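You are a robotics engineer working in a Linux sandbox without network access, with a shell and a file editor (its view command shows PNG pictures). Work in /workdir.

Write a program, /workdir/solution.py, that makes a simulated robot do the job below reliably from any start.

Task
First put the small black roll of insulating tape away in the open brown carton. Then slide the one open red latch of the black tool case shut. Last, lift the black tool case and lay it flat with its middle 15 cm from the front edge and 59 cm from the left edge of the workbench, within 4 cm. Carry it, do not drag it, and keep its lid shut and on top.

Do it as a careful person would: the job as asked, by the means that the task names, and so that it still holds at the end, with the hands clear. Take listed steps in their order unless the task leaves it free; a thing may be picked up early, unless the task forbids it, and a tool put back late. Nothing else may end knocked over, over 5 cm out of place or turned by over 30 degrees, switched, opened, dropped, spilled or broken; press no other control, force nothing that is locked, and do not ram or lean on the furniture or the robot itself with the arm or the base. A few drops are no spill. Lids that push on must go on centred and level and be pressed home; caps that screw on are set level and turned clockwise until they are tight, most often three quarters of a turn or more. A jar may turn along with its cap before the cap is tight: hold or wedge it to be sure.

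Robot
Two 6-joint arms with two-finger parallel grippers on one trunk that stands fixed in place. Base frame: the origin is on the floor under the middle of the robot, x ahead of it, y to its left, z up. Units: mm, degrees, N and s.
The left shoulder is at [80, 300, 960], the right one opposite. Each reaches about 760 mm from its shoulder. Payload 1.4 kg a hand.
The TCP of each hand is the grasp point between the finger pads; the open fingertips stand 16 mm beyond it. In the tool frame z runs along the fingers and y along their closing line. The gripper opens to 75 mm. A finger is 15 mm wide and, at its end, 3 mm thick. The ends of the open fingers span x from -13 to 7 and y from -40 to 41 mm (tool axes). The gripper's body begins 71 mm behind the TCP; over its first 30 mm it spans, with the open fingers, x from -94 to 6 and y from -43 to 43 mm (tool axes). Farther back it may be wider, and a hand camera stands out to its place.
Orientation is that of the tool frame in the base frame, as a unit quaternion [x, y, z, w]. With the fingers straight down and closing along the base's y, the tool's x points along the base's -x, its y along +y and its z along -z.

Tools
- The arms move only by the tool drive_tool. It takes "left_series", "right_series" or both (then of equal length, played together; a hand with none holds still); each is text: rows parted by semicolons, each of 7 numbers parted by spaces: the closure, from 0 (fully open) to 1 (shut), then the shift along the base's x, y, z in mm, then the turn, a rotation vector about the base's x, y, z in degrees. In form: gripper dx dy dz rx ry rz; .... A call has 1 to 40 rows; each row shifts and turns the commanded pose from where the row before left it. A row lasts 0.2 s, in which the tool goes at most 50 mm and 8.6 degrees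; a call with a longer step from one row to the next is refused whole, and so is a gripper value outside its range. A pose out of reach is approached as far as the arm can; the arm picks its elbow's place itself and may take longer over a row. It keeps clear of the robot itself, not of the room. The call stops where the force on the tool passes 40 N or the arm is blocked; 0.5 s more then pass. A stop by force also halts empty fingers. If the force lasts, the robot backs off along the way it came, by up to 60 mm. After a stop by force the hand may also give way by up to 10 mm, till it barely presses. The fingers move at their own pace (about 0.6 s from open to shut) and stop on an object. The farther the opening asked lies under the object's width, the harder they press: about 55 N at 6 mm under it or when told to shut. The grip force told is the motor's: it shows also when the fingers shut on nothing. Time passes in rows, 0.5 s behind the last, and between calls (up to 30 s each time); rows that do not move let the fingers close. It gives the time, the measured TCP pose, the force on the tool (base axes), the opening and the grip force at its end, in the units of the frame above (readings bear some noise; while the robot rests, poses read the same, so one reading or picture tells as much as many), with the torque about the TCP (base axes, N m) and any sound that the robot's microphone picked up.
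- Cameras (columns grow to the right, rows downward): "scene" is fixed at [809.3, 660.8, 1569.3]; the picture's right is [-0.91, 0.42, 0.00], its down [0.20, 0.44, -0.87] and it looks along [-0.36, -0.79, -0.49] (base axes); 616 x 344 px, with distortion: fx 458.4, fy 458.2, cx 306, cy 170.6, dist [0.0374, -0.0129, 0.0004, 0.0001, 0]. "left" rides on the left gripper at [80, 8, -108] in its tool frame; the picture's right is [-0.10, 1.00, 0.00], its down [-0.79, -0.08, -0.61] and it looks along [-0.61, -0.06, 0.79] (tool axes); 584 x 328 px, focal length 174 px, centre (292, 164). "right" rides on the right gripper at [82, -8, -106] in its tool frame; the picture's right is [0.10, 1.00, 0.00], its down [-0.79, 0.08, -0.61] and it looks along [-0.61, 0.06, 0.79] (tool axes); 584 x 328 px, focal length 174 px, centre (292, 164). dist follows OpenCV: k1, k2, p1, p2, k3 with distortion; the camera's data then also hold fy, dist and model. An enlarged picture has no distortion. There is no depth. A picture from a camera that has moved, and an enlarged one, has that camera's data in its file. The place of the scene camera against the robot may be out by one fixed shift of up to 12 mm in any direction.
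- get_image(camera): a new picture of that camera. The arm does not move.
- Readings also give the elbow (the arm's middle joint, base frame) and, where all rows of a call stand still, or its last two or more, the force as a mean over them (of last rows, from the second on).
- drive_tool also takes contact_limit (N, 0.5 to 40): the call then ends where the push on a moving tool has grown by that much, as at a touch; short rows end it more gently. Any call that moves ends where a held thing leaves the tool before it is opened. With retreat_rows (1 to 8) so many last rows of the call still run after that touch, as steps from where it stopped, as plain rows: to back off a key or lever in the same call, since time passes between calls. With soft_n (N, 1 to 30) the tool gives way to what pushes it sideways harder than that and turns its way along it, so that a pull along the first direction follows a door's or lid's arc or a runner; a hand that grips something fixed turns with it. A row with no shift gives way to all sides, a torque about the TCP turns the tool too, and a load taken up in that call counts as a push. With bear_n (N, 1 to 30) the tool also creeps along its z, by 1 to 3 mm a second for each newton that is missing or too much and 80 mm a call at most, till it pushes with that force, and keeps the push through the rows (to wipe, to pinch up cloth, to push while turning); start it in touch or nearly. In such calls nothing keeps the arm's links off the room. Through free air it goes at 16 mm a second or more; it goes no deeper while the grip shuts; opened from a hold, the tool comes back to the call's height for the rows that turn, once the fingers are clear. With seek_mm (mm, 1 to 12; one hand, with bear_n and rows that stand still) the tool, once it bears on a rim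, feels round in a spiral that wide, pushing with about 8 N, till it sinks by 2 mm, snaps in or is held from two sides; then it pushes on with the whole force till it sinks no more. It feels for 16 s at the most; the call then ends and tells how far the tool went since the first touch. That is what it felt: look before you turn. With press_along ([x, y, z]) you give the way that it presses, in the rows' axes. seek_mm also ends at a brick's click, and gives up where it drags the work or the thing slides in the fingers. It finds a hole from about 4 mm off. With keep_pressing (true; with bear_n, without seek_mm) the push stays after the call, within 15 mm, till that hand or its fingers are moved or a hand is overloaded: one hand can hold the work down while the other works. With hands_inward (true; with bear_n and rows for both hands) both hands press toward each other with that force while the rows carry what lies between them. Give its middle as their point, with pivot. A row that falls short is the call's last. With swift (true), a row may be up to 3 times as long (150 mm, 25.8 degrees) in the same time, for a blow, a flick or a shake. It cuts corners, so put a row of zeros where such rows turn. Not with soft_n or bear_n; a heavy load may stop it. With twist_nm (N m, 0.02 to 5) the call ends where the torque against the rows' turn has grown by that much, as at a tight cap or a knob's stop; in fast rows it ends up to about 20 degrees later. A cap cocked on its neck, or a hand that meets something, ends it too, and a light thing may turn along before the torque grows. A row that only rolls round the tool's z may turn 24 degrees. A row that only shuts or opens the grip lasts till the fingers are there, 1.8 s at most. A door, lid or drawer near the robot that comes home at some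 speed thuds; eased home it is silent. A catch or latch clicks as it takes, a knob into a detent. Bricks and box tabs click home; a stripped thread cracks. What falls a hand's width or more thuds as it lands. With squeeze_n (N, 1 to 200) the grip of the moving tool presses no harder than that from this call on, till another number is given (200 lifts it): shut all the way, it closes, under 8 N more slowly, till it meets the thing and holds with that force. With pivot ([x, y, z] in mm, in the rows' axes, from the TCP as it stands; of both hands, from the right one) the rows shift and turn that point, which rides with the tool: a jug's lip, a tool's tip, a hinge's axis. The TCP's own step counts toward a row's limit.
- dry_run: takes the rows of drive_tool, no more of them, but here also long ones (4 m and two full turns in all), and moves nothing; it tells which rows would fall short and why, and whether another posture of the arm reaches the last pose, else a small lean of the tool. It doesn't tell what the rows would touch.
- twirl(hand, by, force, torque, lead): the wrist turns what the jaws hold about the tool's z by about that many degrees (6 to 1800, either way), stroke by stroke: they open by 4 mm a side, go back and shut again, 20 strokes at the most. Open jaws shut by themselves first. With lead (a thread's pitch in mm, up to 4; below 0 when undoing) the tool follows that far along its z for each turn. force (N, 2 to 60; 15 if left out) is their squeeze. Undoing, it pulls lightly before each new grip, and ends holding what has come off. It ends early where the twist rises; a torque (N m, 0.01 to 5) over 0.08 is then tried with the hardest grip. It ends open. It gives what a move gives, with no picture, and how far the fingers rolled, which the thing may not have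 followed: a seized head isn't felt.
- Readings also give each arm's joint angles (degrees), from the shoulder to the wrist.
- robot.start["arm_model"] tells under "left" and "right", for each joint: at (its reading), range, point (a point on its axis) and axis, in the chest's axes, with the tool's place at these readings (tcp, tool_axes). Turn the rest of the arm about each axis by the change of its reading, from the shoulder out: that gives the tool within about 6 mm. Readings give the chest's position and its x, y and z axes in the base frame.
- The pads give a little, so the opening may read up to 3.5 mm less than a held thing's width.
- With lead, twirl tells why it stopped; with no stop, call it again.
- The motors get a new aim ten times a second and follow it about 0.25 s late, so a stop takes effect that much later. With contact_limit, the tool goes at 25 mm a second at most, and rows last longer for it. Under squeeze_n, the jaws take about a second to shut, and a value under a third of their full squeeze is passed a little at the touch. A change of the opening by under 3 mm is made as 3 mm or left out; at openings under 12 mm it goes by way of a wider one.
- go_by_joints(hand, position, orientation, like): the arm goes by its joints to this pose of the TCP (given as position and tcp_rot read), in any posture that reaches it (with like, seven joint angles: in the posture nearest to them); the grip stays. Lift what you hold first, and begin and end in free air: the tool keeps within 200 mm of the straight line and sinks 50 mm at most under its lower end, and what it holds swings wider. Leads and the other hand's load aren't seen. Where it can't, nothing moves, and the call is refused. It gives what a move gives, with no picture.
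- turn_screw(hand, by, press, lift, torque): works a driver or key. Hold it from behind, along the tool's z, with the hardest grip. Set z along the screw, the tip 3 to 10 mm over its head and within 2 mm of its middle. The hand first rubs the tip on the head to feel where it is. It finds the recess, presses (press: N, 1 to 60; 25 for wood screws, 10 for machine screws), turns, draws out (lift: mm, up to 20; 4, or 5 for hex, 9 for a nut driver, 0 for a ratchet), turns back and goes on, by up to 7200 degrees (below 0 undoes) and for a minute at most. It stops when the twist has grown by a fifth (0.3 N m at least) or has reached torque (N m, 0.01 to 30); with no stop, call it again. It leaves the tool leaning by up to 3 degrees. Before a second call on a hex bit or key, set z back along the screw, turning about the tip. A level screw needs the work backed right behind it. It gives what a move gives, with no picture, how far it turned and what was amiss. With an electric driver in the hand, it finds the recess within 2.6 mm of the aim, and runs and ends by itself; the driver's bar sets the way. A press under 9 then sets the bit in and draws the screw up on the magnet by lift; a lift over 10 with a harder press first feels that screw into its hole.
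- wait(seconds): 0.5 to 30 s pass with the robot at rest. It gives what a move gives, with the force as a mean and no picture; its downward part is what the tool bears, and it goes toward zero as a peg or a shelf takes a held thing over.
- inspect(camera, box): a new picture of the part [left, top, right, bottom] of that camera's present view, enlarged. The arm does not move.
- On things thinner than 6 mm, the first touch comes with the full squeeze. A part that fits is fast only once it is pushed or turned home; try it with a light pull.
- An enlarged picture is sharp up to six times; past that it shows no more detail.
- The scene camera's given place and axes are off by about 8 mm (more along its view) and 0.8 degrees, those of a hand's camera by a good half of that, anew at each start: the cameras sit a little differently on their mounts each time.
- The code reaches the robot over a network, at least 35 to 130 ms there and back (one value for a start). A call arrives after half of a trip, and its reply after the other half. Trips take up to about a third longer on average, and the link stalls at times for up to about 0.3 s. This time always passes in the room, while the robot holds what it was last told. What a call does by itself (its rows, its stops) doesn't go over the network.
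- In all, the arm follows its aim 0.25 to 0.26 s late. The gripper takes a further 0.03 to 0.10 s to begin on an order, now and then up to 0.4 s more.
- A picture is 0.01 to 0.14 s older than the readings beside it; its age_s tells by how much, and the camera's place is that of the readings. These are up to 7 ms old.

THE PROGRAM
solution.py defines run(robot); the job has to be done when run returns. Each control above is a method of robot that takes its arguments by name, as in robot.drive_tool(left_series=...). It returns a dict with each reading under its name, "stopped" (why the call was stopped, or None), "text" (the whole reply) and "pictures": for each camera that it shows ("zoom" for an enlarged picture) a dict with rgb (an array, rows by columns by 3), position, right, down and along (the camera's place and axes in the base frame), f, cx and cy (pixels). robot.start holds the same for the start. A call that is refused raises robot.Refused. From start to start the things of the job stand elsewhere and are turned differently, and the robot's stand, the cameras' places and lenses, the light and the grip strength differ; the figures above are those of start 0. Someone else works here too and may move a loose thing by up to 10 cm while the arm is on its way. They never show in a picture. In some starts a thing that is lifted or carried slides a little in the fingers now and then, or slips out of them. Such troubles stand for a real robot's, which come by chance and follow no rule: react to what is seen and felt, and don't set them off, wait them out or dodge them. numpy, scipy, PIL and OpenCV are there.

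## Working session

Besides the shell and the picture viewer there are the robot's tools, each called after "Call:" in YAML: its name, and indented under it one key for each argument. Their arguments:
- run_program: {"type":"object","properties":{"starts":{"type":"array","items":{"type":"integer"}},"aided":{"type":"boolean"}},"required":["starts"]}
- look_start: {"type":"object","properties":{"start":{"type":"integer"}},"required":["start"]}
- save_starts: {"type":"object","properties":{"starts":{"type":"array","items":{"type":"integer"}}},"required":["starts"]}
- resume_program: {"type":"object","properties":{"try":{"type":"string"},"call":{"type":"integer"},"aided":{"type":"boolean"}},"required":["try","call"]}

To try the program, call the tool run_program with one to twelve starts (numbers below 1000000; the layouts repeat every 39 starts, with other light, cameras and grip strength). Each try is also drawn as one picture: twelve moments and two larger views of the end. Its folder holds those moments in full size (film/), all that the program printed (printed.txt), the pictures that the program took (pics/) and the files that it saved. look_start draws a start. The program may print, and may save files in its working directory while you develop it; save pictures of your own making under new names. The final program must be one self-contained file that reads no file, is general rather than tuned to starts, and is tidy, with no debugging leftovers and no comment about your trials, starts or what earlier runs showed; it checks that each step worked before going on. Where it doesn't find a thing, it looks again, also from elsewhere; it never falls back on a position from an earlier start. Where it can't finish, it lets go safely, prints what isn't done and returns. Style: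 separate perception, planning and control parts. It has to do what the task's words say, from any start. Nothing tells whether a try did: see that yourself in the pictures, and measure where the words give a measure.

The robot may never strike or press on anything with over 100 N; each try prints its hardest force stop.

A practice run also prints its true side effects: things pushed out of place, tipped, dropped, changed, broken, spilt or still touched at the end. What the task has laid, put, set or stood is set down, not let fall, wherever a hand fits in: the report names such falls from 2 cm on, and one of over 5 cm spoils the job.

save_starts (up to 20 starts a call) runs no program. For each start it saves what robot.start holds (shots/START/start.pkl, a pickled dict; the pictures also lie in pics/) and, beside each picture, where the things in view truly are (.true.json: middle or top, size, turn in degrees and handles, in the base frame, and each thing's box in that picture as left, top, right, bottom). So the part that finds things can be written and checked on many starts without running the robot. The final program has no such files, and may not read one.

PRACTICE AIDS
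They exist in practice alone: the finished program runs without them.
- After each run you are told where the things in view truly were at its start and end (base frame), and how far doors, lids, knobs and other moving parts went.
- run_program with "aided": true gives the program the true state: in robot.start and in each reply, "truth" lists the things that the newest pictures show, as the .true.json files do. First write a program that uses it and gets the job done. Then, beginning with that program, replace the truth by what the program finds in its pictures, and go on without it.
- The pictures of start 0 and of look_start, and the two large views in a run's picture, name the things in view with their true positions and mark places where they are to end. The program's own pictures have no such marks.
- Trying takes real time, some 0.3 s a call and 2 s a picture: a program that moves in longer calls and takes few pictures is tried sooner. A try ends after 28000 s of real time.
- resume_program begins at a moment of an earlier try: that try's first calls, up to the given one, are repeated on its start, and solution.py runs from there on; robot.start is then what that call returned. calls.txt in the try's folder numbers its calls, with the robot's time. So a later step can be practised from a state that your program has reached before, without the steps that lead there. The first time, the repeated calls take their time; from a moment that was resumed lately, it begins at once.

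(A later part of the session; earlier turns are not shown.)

```bash
cd /workdir && cat src/h_job.py
```

```text
# ======================================================================================================
# The job: finding things and getting about
# ======================================================================================================
TRIES = 8
CLEAR_HEIGHT = 1000
CORNER_AROUND = vec(345, 200, BENCH_HEIGHT)
CORNER_VANTAGES = ((342, 300, 1046), (320, 260, 1060), (300, 290, 1040), (350, 240, 1070))      # of the left hand
VANTAGES = ((280, -380, 1080), (250, -480, 1060), (320, -250, 1120), (280, -380, 1080))
LOOK_AT = {CARTON: (vec(0, 0, 50), 300, (22, 6, 3, 2.5)),      # the point looked at, its distance and the spread
           CASE: (vec(-70, 0, 20), 320, (22, 6, 3, 2.5)),
           TAPE: (vec(0, 0, 0), 260, (60, 5, 0, 2))}


def rise_clear(hand):
    pose = hand.pose.shifted(Z * max(0, CLEAR_HEIGHT - hand.pose.p[2]))
    hand.move([pose])
    return pose


class Workplace:
    """The robot and what it has seen. The right hand does the work; the left one looks at the bench's corner."""

    def __init__(self, robot):
        self.robot = robot
        self.hand, self.left = Hand(robot, "right"), Hand(robot, "left")
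        self.eye, self.left_eye = HandCamera(robot, self.hand), HandCamera(robot, self.left)
        self.scene = Camera(robot, "scene")
        self.scene_error = np.zeros(3)
        self.seen = {}
        self.view = None        # the one in which the hand's camera last looked for a thing
        self.trail = []         # the hand's poses since it left free air
        self.grip = None        # the hand in the frame of the tape, while it holds it

    @contextmanager
    def attempt(self):
        """Where what is tried goes wrong, say so and back out of it."""
        try:
            yield
        except (Trouble, self.robot.Refused) as trouble:
            print(f"Setback: {trouble}.")
            with suppress(Trouble, self.robot.Refused):
                self.retreat()

    def find_corner(self):
        """Look at the bench's corner with the left hand till two sightings agree; then take that hand away again."""
        left, home = self.left, self.left.pose
        above, places = rise_clear(left), []
        try:
            for vantage in CORNER_VANTAGES:
                left.move([Pose(vec(*vantage), pointing(0, 20))])
                self.left_eye.calibrate()
                if corner := search_corner(self.left_eye.view(), CORNER_AROUND):
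                    if alike := [place for place in places if np.linalg.norm(place - corner.p) < 14]:
                        self.seen[BENCH_CORNER] = sighting(np.mean([corner.p, *alike], axis=0))
                        return
                    places.append(corner.p)
            raise Trouble("the workbench's corner was not found")
        finally:
            left.move([above, home])

    def look_from_afar(self, kind):
        """Search for the thing with the scene camera. Tells whether it was found."""
        corner = self.seen[BENCH_CORNER].p + self.scene_error
        last = [self.seen[kind].p + self.scene_error] if kind in self.seen else []
        if kind is CARTON:
            found = search_carton(self.scene, corner, (20, 3, 8, 0.3))
        elif kind is CASE:
            found = search_case(self.scene, corner, last)
        else:
            found = search_tape(self.scene, last[0], self.seen[CASE].p[2] + self.scene_error[2])
        if found:
            self.seen[kind] = sighting(found.p - self.scene_error, found.yaw)
        return found is not None

    def look(self, kind, spread):
        """Find the thing with the hand's camera, from where the hand is."""
        last = self.seen[kind]
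        self.view = self.eye.view_of(kind, last.p, spread[0])
        if kind in (CASE, CARTON):
            found = find_again(self.view, kind, last, spread)
        elif spread[0] > 40:
            found = find(self.view, kind, tape_guesses(last.p, self.seen[CASE].p[2], last.lean), spread, 12000)
        else:
            found = find(self.view, kind, [last], spread)
        if found:
            self.seen[kind] = found
        return found

    def confirm(self, kind, spread):
        """Look again at a thing that the hand is coming close to."""
        before = self.seen[kind]
        if not self.look(kind, spread) or np.linalg.norm(self.seen[kind].p - before.p) > 30:
            raise Trouble(f"the {kind.name} is not where it was")

    def locate(self, kind, first_side=0):
        """Go and look at the thing till it is seen where it was expected; else search for it and change sides."""
        offset, distance, spread = LOOK_AT[kind]
        for side in range(first_side, first_side + 5):
            expected = sighting(self.seen[kind].p, self.seen[kind].yaw)
            postures = list(look_postures(self.room(), expected.p + offset, distance, self.spheres()))
            if postures:
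                self.travel(postures[side % len(postures)])
            self.seen[kind] = expected
            found = self.look(kind, spread)
            if not found:
                self.look_from_afar(kind)
            elif kind is TAPE or np.linalg.norm(found.p - expected.p) < 50:
                return found
        raise Trouble(f"the {kind.name} was not found")

    def room(self, with_case=True):
        carton = self.seen[CARTON]
        blocks = bench_blocks(self.seen[BENCH_CORNER].p)
        blocks += carton_blocks(carton.pose) if carton.match else rough_carton_blocks(carton.pose)
        return Room(self.hand.arm, blocks + (case_blocks(self.seen[CASE].pose) if with_case else []))

    def spheres(self):
        hand = hand_spheres(self.hand.opening)
        return holding_tape(hand, self.grip) if self.grip else hand

    def travel(self, joints):
        """Go through free air."""
        path = self.room().route(self.hand.joints, joints, self.spheres())
        if path is None:
            raise Trouble("the arm found no free way")
        self.trail = []
        self.hand.move([self.hand.arm.pose(step) for step in path[1:]])

    def travel_to(self, pose):
        self.travel(self.hand.arm.nearest(pose)[0])

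    def advance(self, pose, tolerance):
        """Go on slowly, close to things."""
        self.trail.append(self.hand.pose)
        self.hand.move([pose], SLOW, tolerance, 25)

    def retreat(self):
        """Go back into free air the way the hand came."""
        trail, self.trail = self.trail, []
        if trail:
            self.hand.move(trail[::-1], 1.5 * SLOW)

    def home_in(self, kind, pose_at, distances, spread):
        """Come at the thing, looking again at each distance. pose_at gives the hand's pose for a sighting there."""
        def goal(distance):
            return self.seen[kind].as_read(pose_at(self.seen[kind], distance))

        self.travel_to(goal(distances[0]))
        for distance in distances[1:]:
            self.confirm(kind, spread)
            self.advance(goal(distance), 3 if distance else 1.5)
            spread = (4, 4, min(spread[2], 1), 1)


def survey(place):
    """Find the bench's corner, the carton and the case. Where the arm hides them, it goes elsewhere."""
    for vantage in VANTAGES:
        with place.attempt():
            if BENCH_CORNER not in place.seen:
                place.find_corner()
            for kind in (CARTON, CASE):
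                if kind not in place.seen:
                    place.look_from_afar(kind)
            rise_clear(place.hand)
            place.eye.calibrate()
            if CARTON not in place.seen or CASE not in place.seen:
                place.hand.move([Pose(vec(*vantage), pointing(0, 25))])
                place.eye.calibrate()
                if found := search_carton(place.eye, place.seen[BENCH_CORNER].p, (20, 6, 8, 2)):
                    place.seen.setdefault(CARTON, found)
                continue
            rough = place.seen[CASE]
            place.scene_error = rough.p - place.locate(CASE).p
            return True
    return False


# ======================================================================================================
# The job: the tape
# ======================================================================================================
TAPE_SQUEEZE, HOOK_PRESS = 25, 4
STEEPEST_SETTING_TILT = 46      # with more, the hand's camera would meet the bench


def stow_tape(place):
    for _ in range(TRIES):
        with place.attempt():
            if place.grip:
                if not place.look(CARTON, LOOK_AT[CARTON][2]):
                    place.look_from_afar(CARTON)
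                set_down_near(place)
            carton = place.locate(CARTON, 1)
            if TAPE in place.seen and tape_lies_in(place.view, carton):
                return True
            stowing, _ = plan_stowing(place.room(), carton)
            place.seen.setdefault(TAPE, sighting(place.seen[CASE].p + CASE_HALF[2] * Z))
            fetch_tape(place, stowing)
            lower_into_carton(place, stowing)
    if place.grip:
        with place.attempt():
            set_down_near(place)
    return False


def fetch_tape(place, stowing):
    """Take the tape by its wall. Where it lies too far for that, it is first carried or drawn nearer."""
    for _ in range(5):
        place.locate(TAPE)
        if take_by_wall(place, stowing):
            return
        if take_from_outside(place):
            set_down_near(place)
        else:
            draw_nearer(place)
    raise Trouble("the tape cannot be brought within reach")


def take(place, grips, opening, widths, distances):
    """Take the tape with the first grip that is in reach. Tells whether there was one."""
    hand, tape = place.hand, place.seen[TAPE]
    grip = grip_in_reach(place.room(), tape, grips, hand_spheres(opening), 5)
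    if grip is None:
        return False
    hand.set_opening(opening)
    place.home_in(TAPE, lambda seen, distance: grip.shifted(seen.p).backed(distance), distances, (10, 7, 0, 1.5))
    hand.set_opening(0, TAPE_SQUEEZE)
    if not widths[0] < hand.opening < widths[1]:
        hand.set_opening(opening)
        raise Trouble("the fingers missed the tape")
    place.grip = Pose(np.zeros(3), turn(-Z * bearing(grip.R[:, 1]) + 90 * Z)) @ grip
    place.trail = [hand.pose.backed(15).shifted(20 * Z)]
    place.retreat()
    return True


def check_hold(place):
    if place.hand.opening < 5:
        place.grip, place.seen[TAPE] = None, sighting((*place.hand.pose.p[:2], BENCH_HEIGHT))
        raise Trouble("the tape has left the fingers")


def take_from_outside(place):
    azimuth = place.hand.arm.azimuth_to(place.seen[TAPE].p)
    grips = (outside_grip(azimuth + swing, tilt) for tilt in range(24, 70, 2) for swing in (0, 15, -15))
    return take(place, grips, FULL_OPENING, (38, 53), (75, 35, 0))


def take_by_wall(place, stowing):
    azimuth = place.hand.arm.azimuth_to(place.seen[TAPE].p)
    grips = (wall_grip(azimuth + swing, stowing.values[0], stowing.side) for swing in (0, 25, -25, 50, -50))
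    return take(place, grips, WALL_OPENING, (7, 19), (60, 26, 0))


def draw_nearer(place):
    """Hook the fingertips into the tape's hole and draw it toward the robot."""
    hand, tape = place.hand, place.seen[TAPE]
    azimuth = hand.arm.azimuth_to(tape.p)
    grips = (hook_grip(azimuth, tilt, roll, along)
             for along in (4, -4, -12) for tilt in range(40, 76, 2) for roll in (90, -90))
    grip = grip_in_reach(place.room(), tape, grips, SHUT_HAND, 0)
    if grip is None:
        raise Trouble("the tape is out of reach")
    hand.set_opening(0, TAPE_SQUEEZE)
    place.home_in(TAPE, lambda seen, distance: grip.shifted(seen.p + 0.2 * distance * Z).backed(distance),
                  (70, 28, 0), (10, 7, 0, 1.5))
    tape, hooked = place.seen[TAPE], Pose(hand.pose.p - 8 * Z, hand.aim.R)
    way = -np.clip(tape.p[0] - place.seen[CASE].p[0] + 30, 40, 130) * heading(azimuth)
    hand.drive([hand.arm.straining(hooked.shifted(share * way), -HOOK_PRESS * Z, 16 * Z)
                for share in np.linspace(0, 1, 4)], SLOW)
    place.seen[TAPE], place.trail = sighting(tape.p + way), [hand.pose.backed(10).shifted(45 * Z)]
    hand.drive([hand.pose], SLOW)
    place.retreat()


def set_down_near(place):
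    """Set the tape down near the bench's front, where the hand can stand upright over it."""
    hand = place.hand
    check_hold(place)
    tilt = np.degrees(np.arccos(-place.grip.R[2, 2]))
    slant = max(0, tilt - STEEPEST_SETTING_TILT)
    spot = free_spot(place.room(), place.seen[BENCH_CORNER].p)
    R = turn(Z * hand.arm.azimuth_to(spot)) @ turn(Y * slant)
    pose = Pose(spot + Z * TAPE_RADIUS * np.sin(np.radians(slant)), R) @ place.grip
    place.travel_to(pose.shifted(35 * Z))
    check_hold(place)
    free_lag = hand.aim.p - hand.pose.p
    hand.drive(hand.aims_for([pose.shifted(-7 * Z)]), SLOW / 2)
    hand.drive([Pose(hand.pose.p + free_lag, hand.aim.R)], SLOW / 2)
    hand.set_opening(hand.opening + 22)
    place.grip, place.seen[TAPE] = None, sighting(spot)
    hand.move([hand.pose.backed(25).shifted(35 * Z)])


def lower_into_carton(place, stowing):
    hand, grip = place.hand, stowing.grip
    check_hold(place)
    way, _ = stowing.entry(hand.arm, place.seen[CARTON], grip)
    place.travel(way[0])
    for stage, spread in ((1, (12, 7, 3, 2.5)), (2, (4, 4, 1, 1.5)), (3, (3, 3, 1, 1))):
        check_hold(place)
        place.confirm(CARTON, spread)
        stowing, gap = plan_stowing(place.room(), place.seen[CARTON], stowing, grip)
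        if gap < 0:
            raise Trouble("there is no room for the hand in the carton")
        way, _ = stowing.entry(hand.arm, place.seen[CARTON], grip)
        place.advance(hand.arm.pose(way[stage]), 2)
    hand.set_opening(RELEASE_OPENING)
    place.grip, place.seen[TAPE] = None, sighting(hand.pose.p)
    place.retreat()


# ======================================================================================================
# The job: the latch
# ======================================================================================================
THUMB_PRESS, THUMB_DRAG, MOST_DRAG = 7.0, 5.0, 11.0     # N, into the latch's face and along it


def shut_latch(place):
    """Push the open latch till it is seen shut. Without a click, it is pushed a second time."""
    sides, viewpoint, pushes = (1, -1), 0, 0
    for _ in range(TRIES):
        with place.attempt():
            case = place.locate(CASE, viewpoint)
            found = {side: seen for side in sides if (seen := latch_slide(place.eye, case, side))}
            side = max(found, key=lambda side: found[side][0], default=None)
            shut_below = 8 if place.hand.clicks or not pushes else 3 if pushes > 1 else -np.inf
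            if side and found[side][0] > shut_below:
                sides, (slide, place.seen[LATCHES[side]]) = (side,), found[side]
                push_latch(place, side, max(slide, 0), THUMB_PRESS + min(pushes, 2))
                pushes += 1
            elif len(found) == len(sides):
                return True
            else:
                viewpoint += 2
    return False


def push_latch(place, side, slide, press):
    """Slide the latch by friction, as with a thumb. The aim follows the fingertips, so that the forces stay."""
    hand, kind = place.hand, LATCHES[side]
    R = next(thumb_turns(place.room(False), place.seen[CASE], place.seen[kind], side), None)
    if R is None:
        raise Trouble("there is no room for the hand at the latch")

    def thumb(*at):
        return place.seen[kind].as_read(place.seen[kind].pose @ thumb_pose(side, R, *at))

    hand.set_opening(0, 20)
    place.travel_to(thumb(6, 25, 45))
    for at, spread in ((THUMB_NEAR, (9, 7, 0.5, 1.5)), ((6, 2), (3, 3, 0.5, 0.7))):
        place.confirm(kind, spread)
        place.advance(thumb(*at), 3)
    _, way, normal = (place.seen[kind].pose.R @ part for part in latch_track(side))
    touch = thumb(6, -3).shifted(Z * (hand.aim.p - hand.pose.p)[2])
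    hand.drive([hand.arm.straining(touch, -press * normal, 16 * Z)], SLOW)
    touch = touch.shifted(normal * ((hand.pose.p - touch.p) @ normal))
    start, clicks, gone, drag = hand.pose.p, hand.clicks, 0.0, THUMB_DRAG
    while hand.clicks == clicks and gone < slide + 12 and drag <= MOST_DRAG and not hand.stopped:
        hand.drive([hand.arm.straining(touch.shifted(-gone * way), -press * normal - drag * way, 16 * Z)], SLOW)
        before, gone = gone, max(gone, (start - hand.pose.p) @ way)
        drag += gone - before < 3
    hand.drive([Pose(hand.pose.p + 8 * normal, touch.R)])
    place.trail = [thumb(-10, 25, 45)]
    place.retreat()


# ======================================================================================================
# The job: the case
# ======================================================================================================
CASE_WEIGHT = 9.3
EAR_PUSH = 28           # how far the aim goes toward the ear, for the finger to lie against it
MOST_SAG = 12           # with more, the case's hinge comes close to the bench
CLOSE_ENOUGH = 20


def move_case(place):
    for attempt in range(2 * TRIES):
        with place.attempt():
            case = place.locate(CASE, 1 - attempt % 2)
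            goal = case_goal(place.hand.arm, place.seen[BENCH_CORNER].p, place.seen[CARTON])
            if np.linalg.norm((case.p - goal.p)[:2]) < CLOSE_ENOUGH:
                return True
            try:
                take_case(place)
                carry_case(place, goal)
            finally:
                let_go_of_case(place)
    return False


def take_case(place):
    """Pinch the handle with a finger against the ear. The tall ear keeps the case from swinging down."""
    hand = place.hand
    tilt = least_tilt(hand.arm, place.seen[CASE], place.seen[CASE].pose, HANDLE_ROOT)
    hand.set_opening(CASE_OPENING)
    place.home_in(CASE, lambda seen, height: seen.pose @ raised(case_grip(HANDLE_ROOT, tilt), height),
                  (95, 65, 0), (10, 7, 2, 2))
    hand.drive([hand.aim.shifted(EAR_PUSH * place.seen[CASE].pose.R[:, 1])], SLOW)
    place.trail = []


def carry_case(place, goal):
    """Lift the case, carry it low over the bench and set it down; sooner where it sags in the fingers."""
    hand, case = place.hand, place.seen[CASE]
    held_at, middle = case.pose.local(hand.pose.p), hand.pose.local(case.p)
    for squeeze in (15, FULL_SQUEEZE):
        hand.set_opening(0, squeeze)
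    if not 17 < hand.opening < 27:
        raise Trouble("the fingers missed the handle")
    lying, taken = place.eye.view(), hand.pose.p

    def holding(station, height):
        at = held_at + height * Z
        return case.as_read(station @ case_grip(at, least_tilt(hand.arm, case, station, at)))

    def carried_to(pose):
        for _ in range(3):
            hand.drive(hand.aims_for([pose]), 1.5 * SLOW)
            if hand.stopped or sag_of_held_case(lying, place.eye.view(), case, held_at) > MOST_SAG:
                return False
            if np.linalg.norm(hand.pose.p - pose.p) < 8:
                break
        return True

    stations = carry_stations(case, goal)
    lift = [hand.arm.straining(holding(case.pose, height), CASE_WEIGHT * Z, middle) for height in (0, LIFT_HEIGHT)]
    held = hand.drive(lift, 2 * SLOW)
    for station, height in stations:
        if not (held := held and carried_to(holding(station, height))):
            break
    place.seen[CASE] = sighting(case.p + (hand.pose.p - taken) * vec(1, 1, 0), bearing(station.R[:, 0]))
    if hand.opening < 15:
        raise Trouble("the case has left the fingers")
    if held:
        hand.drive(hand.aims_for([holding(station, -6)]), SLOW)
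    hand.drive([Pose(vec(*hand.pose.p[:2], taken[2] - 2), turn(3 * Y) @ holding(station, 0).R)], SLOW)
    if not held:
        raise Trouble("the case sags in the fingers")


def let_go_of_case(place):
    hand = place.hand
    if not place.trail and hand.pose.p[2] < CLEAR_HEIGHT:
        hand.set_opening(CASE_OPENING)
        free = hand.pose.shifted(-7 * place.seen[CASE].pose.R[:, 1])
        place.trail = [raised(free, 95), free]
    place.retreat()


STEPS = ((survey, "finding the things"), (stow_tape, "putting the tape in the carton"),
         (shut_latch, "shutting the latch"), (move_case, "carrying the case to its place"))


def run(robot):
    place = Workplace(robot)
    for index, (step, _) in enumerate(STEPS):
        if not step(place):
            print("Not done:", "; ".join(words for _, words in STEPS[index:]))
            return
    print("Done.")
```

```bash
cd /workdir && cat dev/pc.py dev/mk.sh dev/hook.py; ls runs | tail -12; cat runs/046_start103/printed.txt
```

```text
# pc.py RUN a b : print calls
exec(open('/workdir/dev/lib.py').read())
d=lastrun(sys.argv[1]) if sys.argv[1].isdigit() else '/workdir/runs/'+sys.argv[1]
C=calls(d); F={}
for f in fits(d): F.setdefault(f['call'],[]).append(f)
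for i in range(int(sys.argv[2]),int(sys.argv[3])+1):
    if i not in C: continue
    c=C[i]
    if 'right_series' in c['_k']:
        rows=np.array([r.split() for r in c['_k']['right_series'].split(';')],float); T=tool(c)
        print(i,'n%d'%len(rows),np.round(rows[:,1:].sum(0)).astype(int).tolist(),'p',np.round(T.p).astype(int).tolist(),'t%.0f'%np.degrees(np.arccos(-T.R[2,2])),'q',np.round(np.delete(c['right_joint angles'],2)).astype(int).tolist(),'F',np.round(c['right_ft_force']).astype(int).tolist(),'w',c['right_gripper_width'],(c['stopped'] or '')[8:60],'OOR' if any('out of reach' in k for k in c) else '')
    for f in F.get(i,[]): print(i,'  fit',f['kind'].name,f['found'].values,'m%.2f'%f['found'].match,f['truth'] and f['truth']['centre'])
#!/bin/bash
# mk.sh [0|1 verbose | final] [extra file]
cd /workdir
if [ "$1" = final ]; then cat src/[a-z]_*.py > solution.py; else (cat src/[a-z]_*.py $2; echo; echo "VERBOSE=${1:-1}; SKIP_=\"$SKIP\""; cat dev/hook.py) > solution.py; fi
python3 -m py_compile solution.py && wc -l solution.py


# ---------------- development hook ----------------
import pickle
np.set_printoptions(suppress=True, precision=1, linewidth=200)
SKIP = SKIP_; LOG = []; TRUTH = {}; STATE = {'calls': 0, 'verbose': VERBOSE}
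ST0={'arm_model': {'left': {'at': [0.05, 26.5, 0.0, 92.86, 61.26, 90.39, -0.3], 'range': [[-148.0, 173.0], [-88.0, 118.0], [0.0, 0.0], [2.0, 175.0], [-88.0, 88.0], [2.0, 178.0], [-118.0, 118.0]], 'point': [[60.0, 300.0, -40.9], [80.0, 300.0, 0.0], [80.0, 300.0, 0.0], [197.8, 299.9, 236.3], [440.7, 299.7, 168.4], [479.4, 299.7, 94.0], [439.5, 299.9, 59.1]], 'axis': [[0.0, 0.0, -1.0], [0.0008, 1.0, 0.0], [0.0, 0.0, 0.0], [0.0008, 1.0, 0.0], [0.0008, 1.0, 0.0], [0.9999, -0.0008, -0.011], [0.011, -0.0067, 0.9999]], 'slides': [False, False, False, False, False, False, False], 'tcp': [394.1, 301.1, -71.4], 'tool_axes': [[-0.9999, 0.0061, 0.011], [0.0062, 1.0, 0.0067], [-0.011, 0.0067, -0.9999]]}, 'right': {'at': [0.26, 7.95, 0.0, 118.43, 53.65, 89.81, -0.27], 'range': [[-148.0, 173.0], [-88.0, 118.0], [0.0, 0.0], [2.0, 175.0], [-88.0, 88.0], [2.0, 178.0], [-118.0, 118.0]], 'point': [[60.0, -300.0, -40.9], [80.0, -299.9, 0.0], [80.0, -299.9, 0.0], [116.5, -299.7, 261.5], [349.4, -298.7, 164.5], [388.8, -298.5, 90.4], [349.3, -298.6, 55.2]], 'axis': [[0.0, 0.0, 1.0], [-0.0046, 1.0, 0.0], [0.0, 0.0, 0.0], [-0.0046, 1.0, 0.0], [-0.0046, 1.0, 0.0], [-1.0, -0.0046, 0.0005], [-0.0005, 0.0033, -1.0]], 'slides': [False, False, False, False, False, False, False], 'tcp': [305.2, -298.5, -75.8], 'tool_axes': [[-1.0, -0.0092, 0.0005], [-0.0092, 1.0, 0.0033], [-0.0005, 0.0033, -1.0]]}}, 'chest axes': [[1.0, 0.0, 0.0], [0.0, 1.0, 0.0], [0.0, 0.0, 1.0]], 'chest position': [0.1, 0.0, 960.1]}
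class Spy:
    def __init__(s, robot):
        s._r = robot; s.start = robot.start; s.Refused = robot.Refused; s._t(robot.start)
        if len(s.start.get('pictures', {})) < 3:
            s.drive_tool(right_series='0 0 0 0 0 0 0')
            pics = {c: s.get_image(camera=c)['pictures'][c] for c in ('left', 'right', 'scene')}
            s.start = {**ST0, **s.start, **s.wait(seconds=0.5), 'pictures': pics}
    def _t(s, r):
        for t in r.get('truth', []): TRUTH[t['name']] = t
    def __getattr__(s, n):
        f = getattr(s._r, n)
        def g(**k):
            r = f(**k); STATE['calls'] += 1; s._t(r)
            pics = {c: dict(p, rgb=cv2.imencode('.png', np.asarray(p['rgb']))[1]) for c, p in r.get('pictures', {}).items()}
            LOG.append(('call', STATE['calls'], n, k, dict(r, pictures=pics)))
            if r.get('stopped') or any('reach' in a for a in r):
                print(' #%d' % STATE['calls'], (r.get('stopped') or 'out of reach')[:70], r.get('right_ft_force'))
            for a, b in r.items():
                if 'sound' in a or 'hear' in a or 'micro' in a: print(' #%d' % STATE['calls'], a, str(b)[:60])
            return r
        return g
NAMES = {'latch': ('left case latch', 0), 'tool case': ('tool case', 19), 'carton': ('small carton', -34), 'tape': ('insulating tape roll', 0)}
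_find = find
def find(view, kind, guesses, spread, tries=3000):
    f = _find(view, replace(kind, least_match=-9), guesses, spread, tries)
    t = TRUTH.get(NAMES.get(kind.name, ('', 0))[0])
    if kind.name.startswith('work'): c = TRUTH.get('tool case'); t = c and dict(centre=[c['centre'][0] - 313, c['centre'][1] + 585, 900])
    fields, view.fields = view.fields, {}
    light, rgb, clear = view.light, view.rgb, view.clear
    v = dict(camera=(view.camera.p, view.camera.R), focal=view.focal, centre=view.centre, radial=view.radial, pivot=view.pivot, rgb=rgb.astype(np.uint8), clear=clear > 0)
    view.fields = fields
    LOG.append(('fit', STATE['calls'], kind.name, v, [g.values for g in guesses], spread, f.values, f.match, t))
    if STATE['verbose'] == 1:
        e = f.p - (vec(*t['centre']) + Z * NAMES.get(kind.name, (0, 0))[1]) if t else f.p
        print(' #%d' % STATE['calls'], kind.name[:6], 'm%.2f' % f.match, np.round(e).astype(int).tolist(), 'y%.0f' % f.yaw, np.round(f.lean, 1).tolist())
    return f if f.match >= kind.least_match else None
def snap(place, name='insulating tape roll', r=70):
    h = place.hand
    place.scene.picture(h.pose.p + place.scene_error + box_corners(-vec(r, r, r / 2), vec(r, r, r / 2))); place.eye.picture()
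    t = TRUTH.get(name, {})
    print(' #%d snap' % STATE['calls'], np.round(h.pose.p).astype(int).tolist(), 'w', h.opening, 'F', np.round(h.read('ft_force')).astype(int).tolist(), t.get('centre'), t.get('tilt', t.get('now')), (TRUTH['tool case']['centre'], TRUTH['tool case']['yaw']) if 'latch' in name else '')
def rep(place, tag):
    h = place.hand
    if not TRUTH: return
    place.scene.picture(h.pose.p + vec(127, -43, 7) + place.scene_error + box_corners(-vec(190, 190, 50), vec(190, 190, 50)))
    t = TRUTH['tool case']; g = TRUTH.get('left case latch', {}).get('centre', [0] * 3)[2], TRUTH['tool case lid']['pivot'][2], t['handles'][0][2]
    print(' #%d' % STATE['calls'], tag, *np.round((h.pose.p - vec(*t['handles'][0])) @ turn(Z * (t['yaw'] + 90))).astype(int), 'h%.0f' % np.degrees(np.arccos(-h.pose.R[2, 2])), 'w%.1f' % h.opening, *np.int_(t['centre']), 'y%d t%d' % (t['yaw'] + 90, t['tilt']), 'BF', *(np.int_(g) - 938)[1:], 'lag%.0f' % (h.arm.nearest(h.aim, h.joints)[0] - h.joints)[3])
_run = run
STEPS = [s for s in STEPS if s[0].__name__ not in SKIP]
def run(robot):
    try:
        _run(Spy(robot))
    finally:
        pickle.dump(LOG, open('log.pkl', 'wb'))
def lat(place, start, way, normal, drag):
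    if not TRUTH or not STATE['verbose']: return
    h = place.hand; place.eye.picture(); d = h.pose.p - start
    print('  %d:%.0f,%.0f,%.0f s%.0f' % (drag, d @ way, d @ normal, d[2], TRUTH['left case latch']['now']), end='')
045_start94
045_start95
046_start100
046_start101
046_start102
046_start103
046_start104
046_start105
046_start107
046_start96
046_start98
046_start99
Setback: something holds the hand up.
Setback: something holds the hand up.
Setback: something holds the hand up.
Setback: something holds the hand up.
 #202 out of reach [-3.2, -2.5, -3.4]
 #204 out of reach [1.4, 0.5, -1.0]
 #207 out of reach [4.6, 2.5, -0.4]
Setback: something holds the hand up.
Setback: something holds the hand up.
Setback: something holds the hand up.
Setback: something holds the hand up.
Setback: something holds the hand up.
Setback: something holds the hand up.
Setback: something holds the hand up.
Setback: something holds the hand up.
Not done: shutting the latch; carrying the case to its place
```

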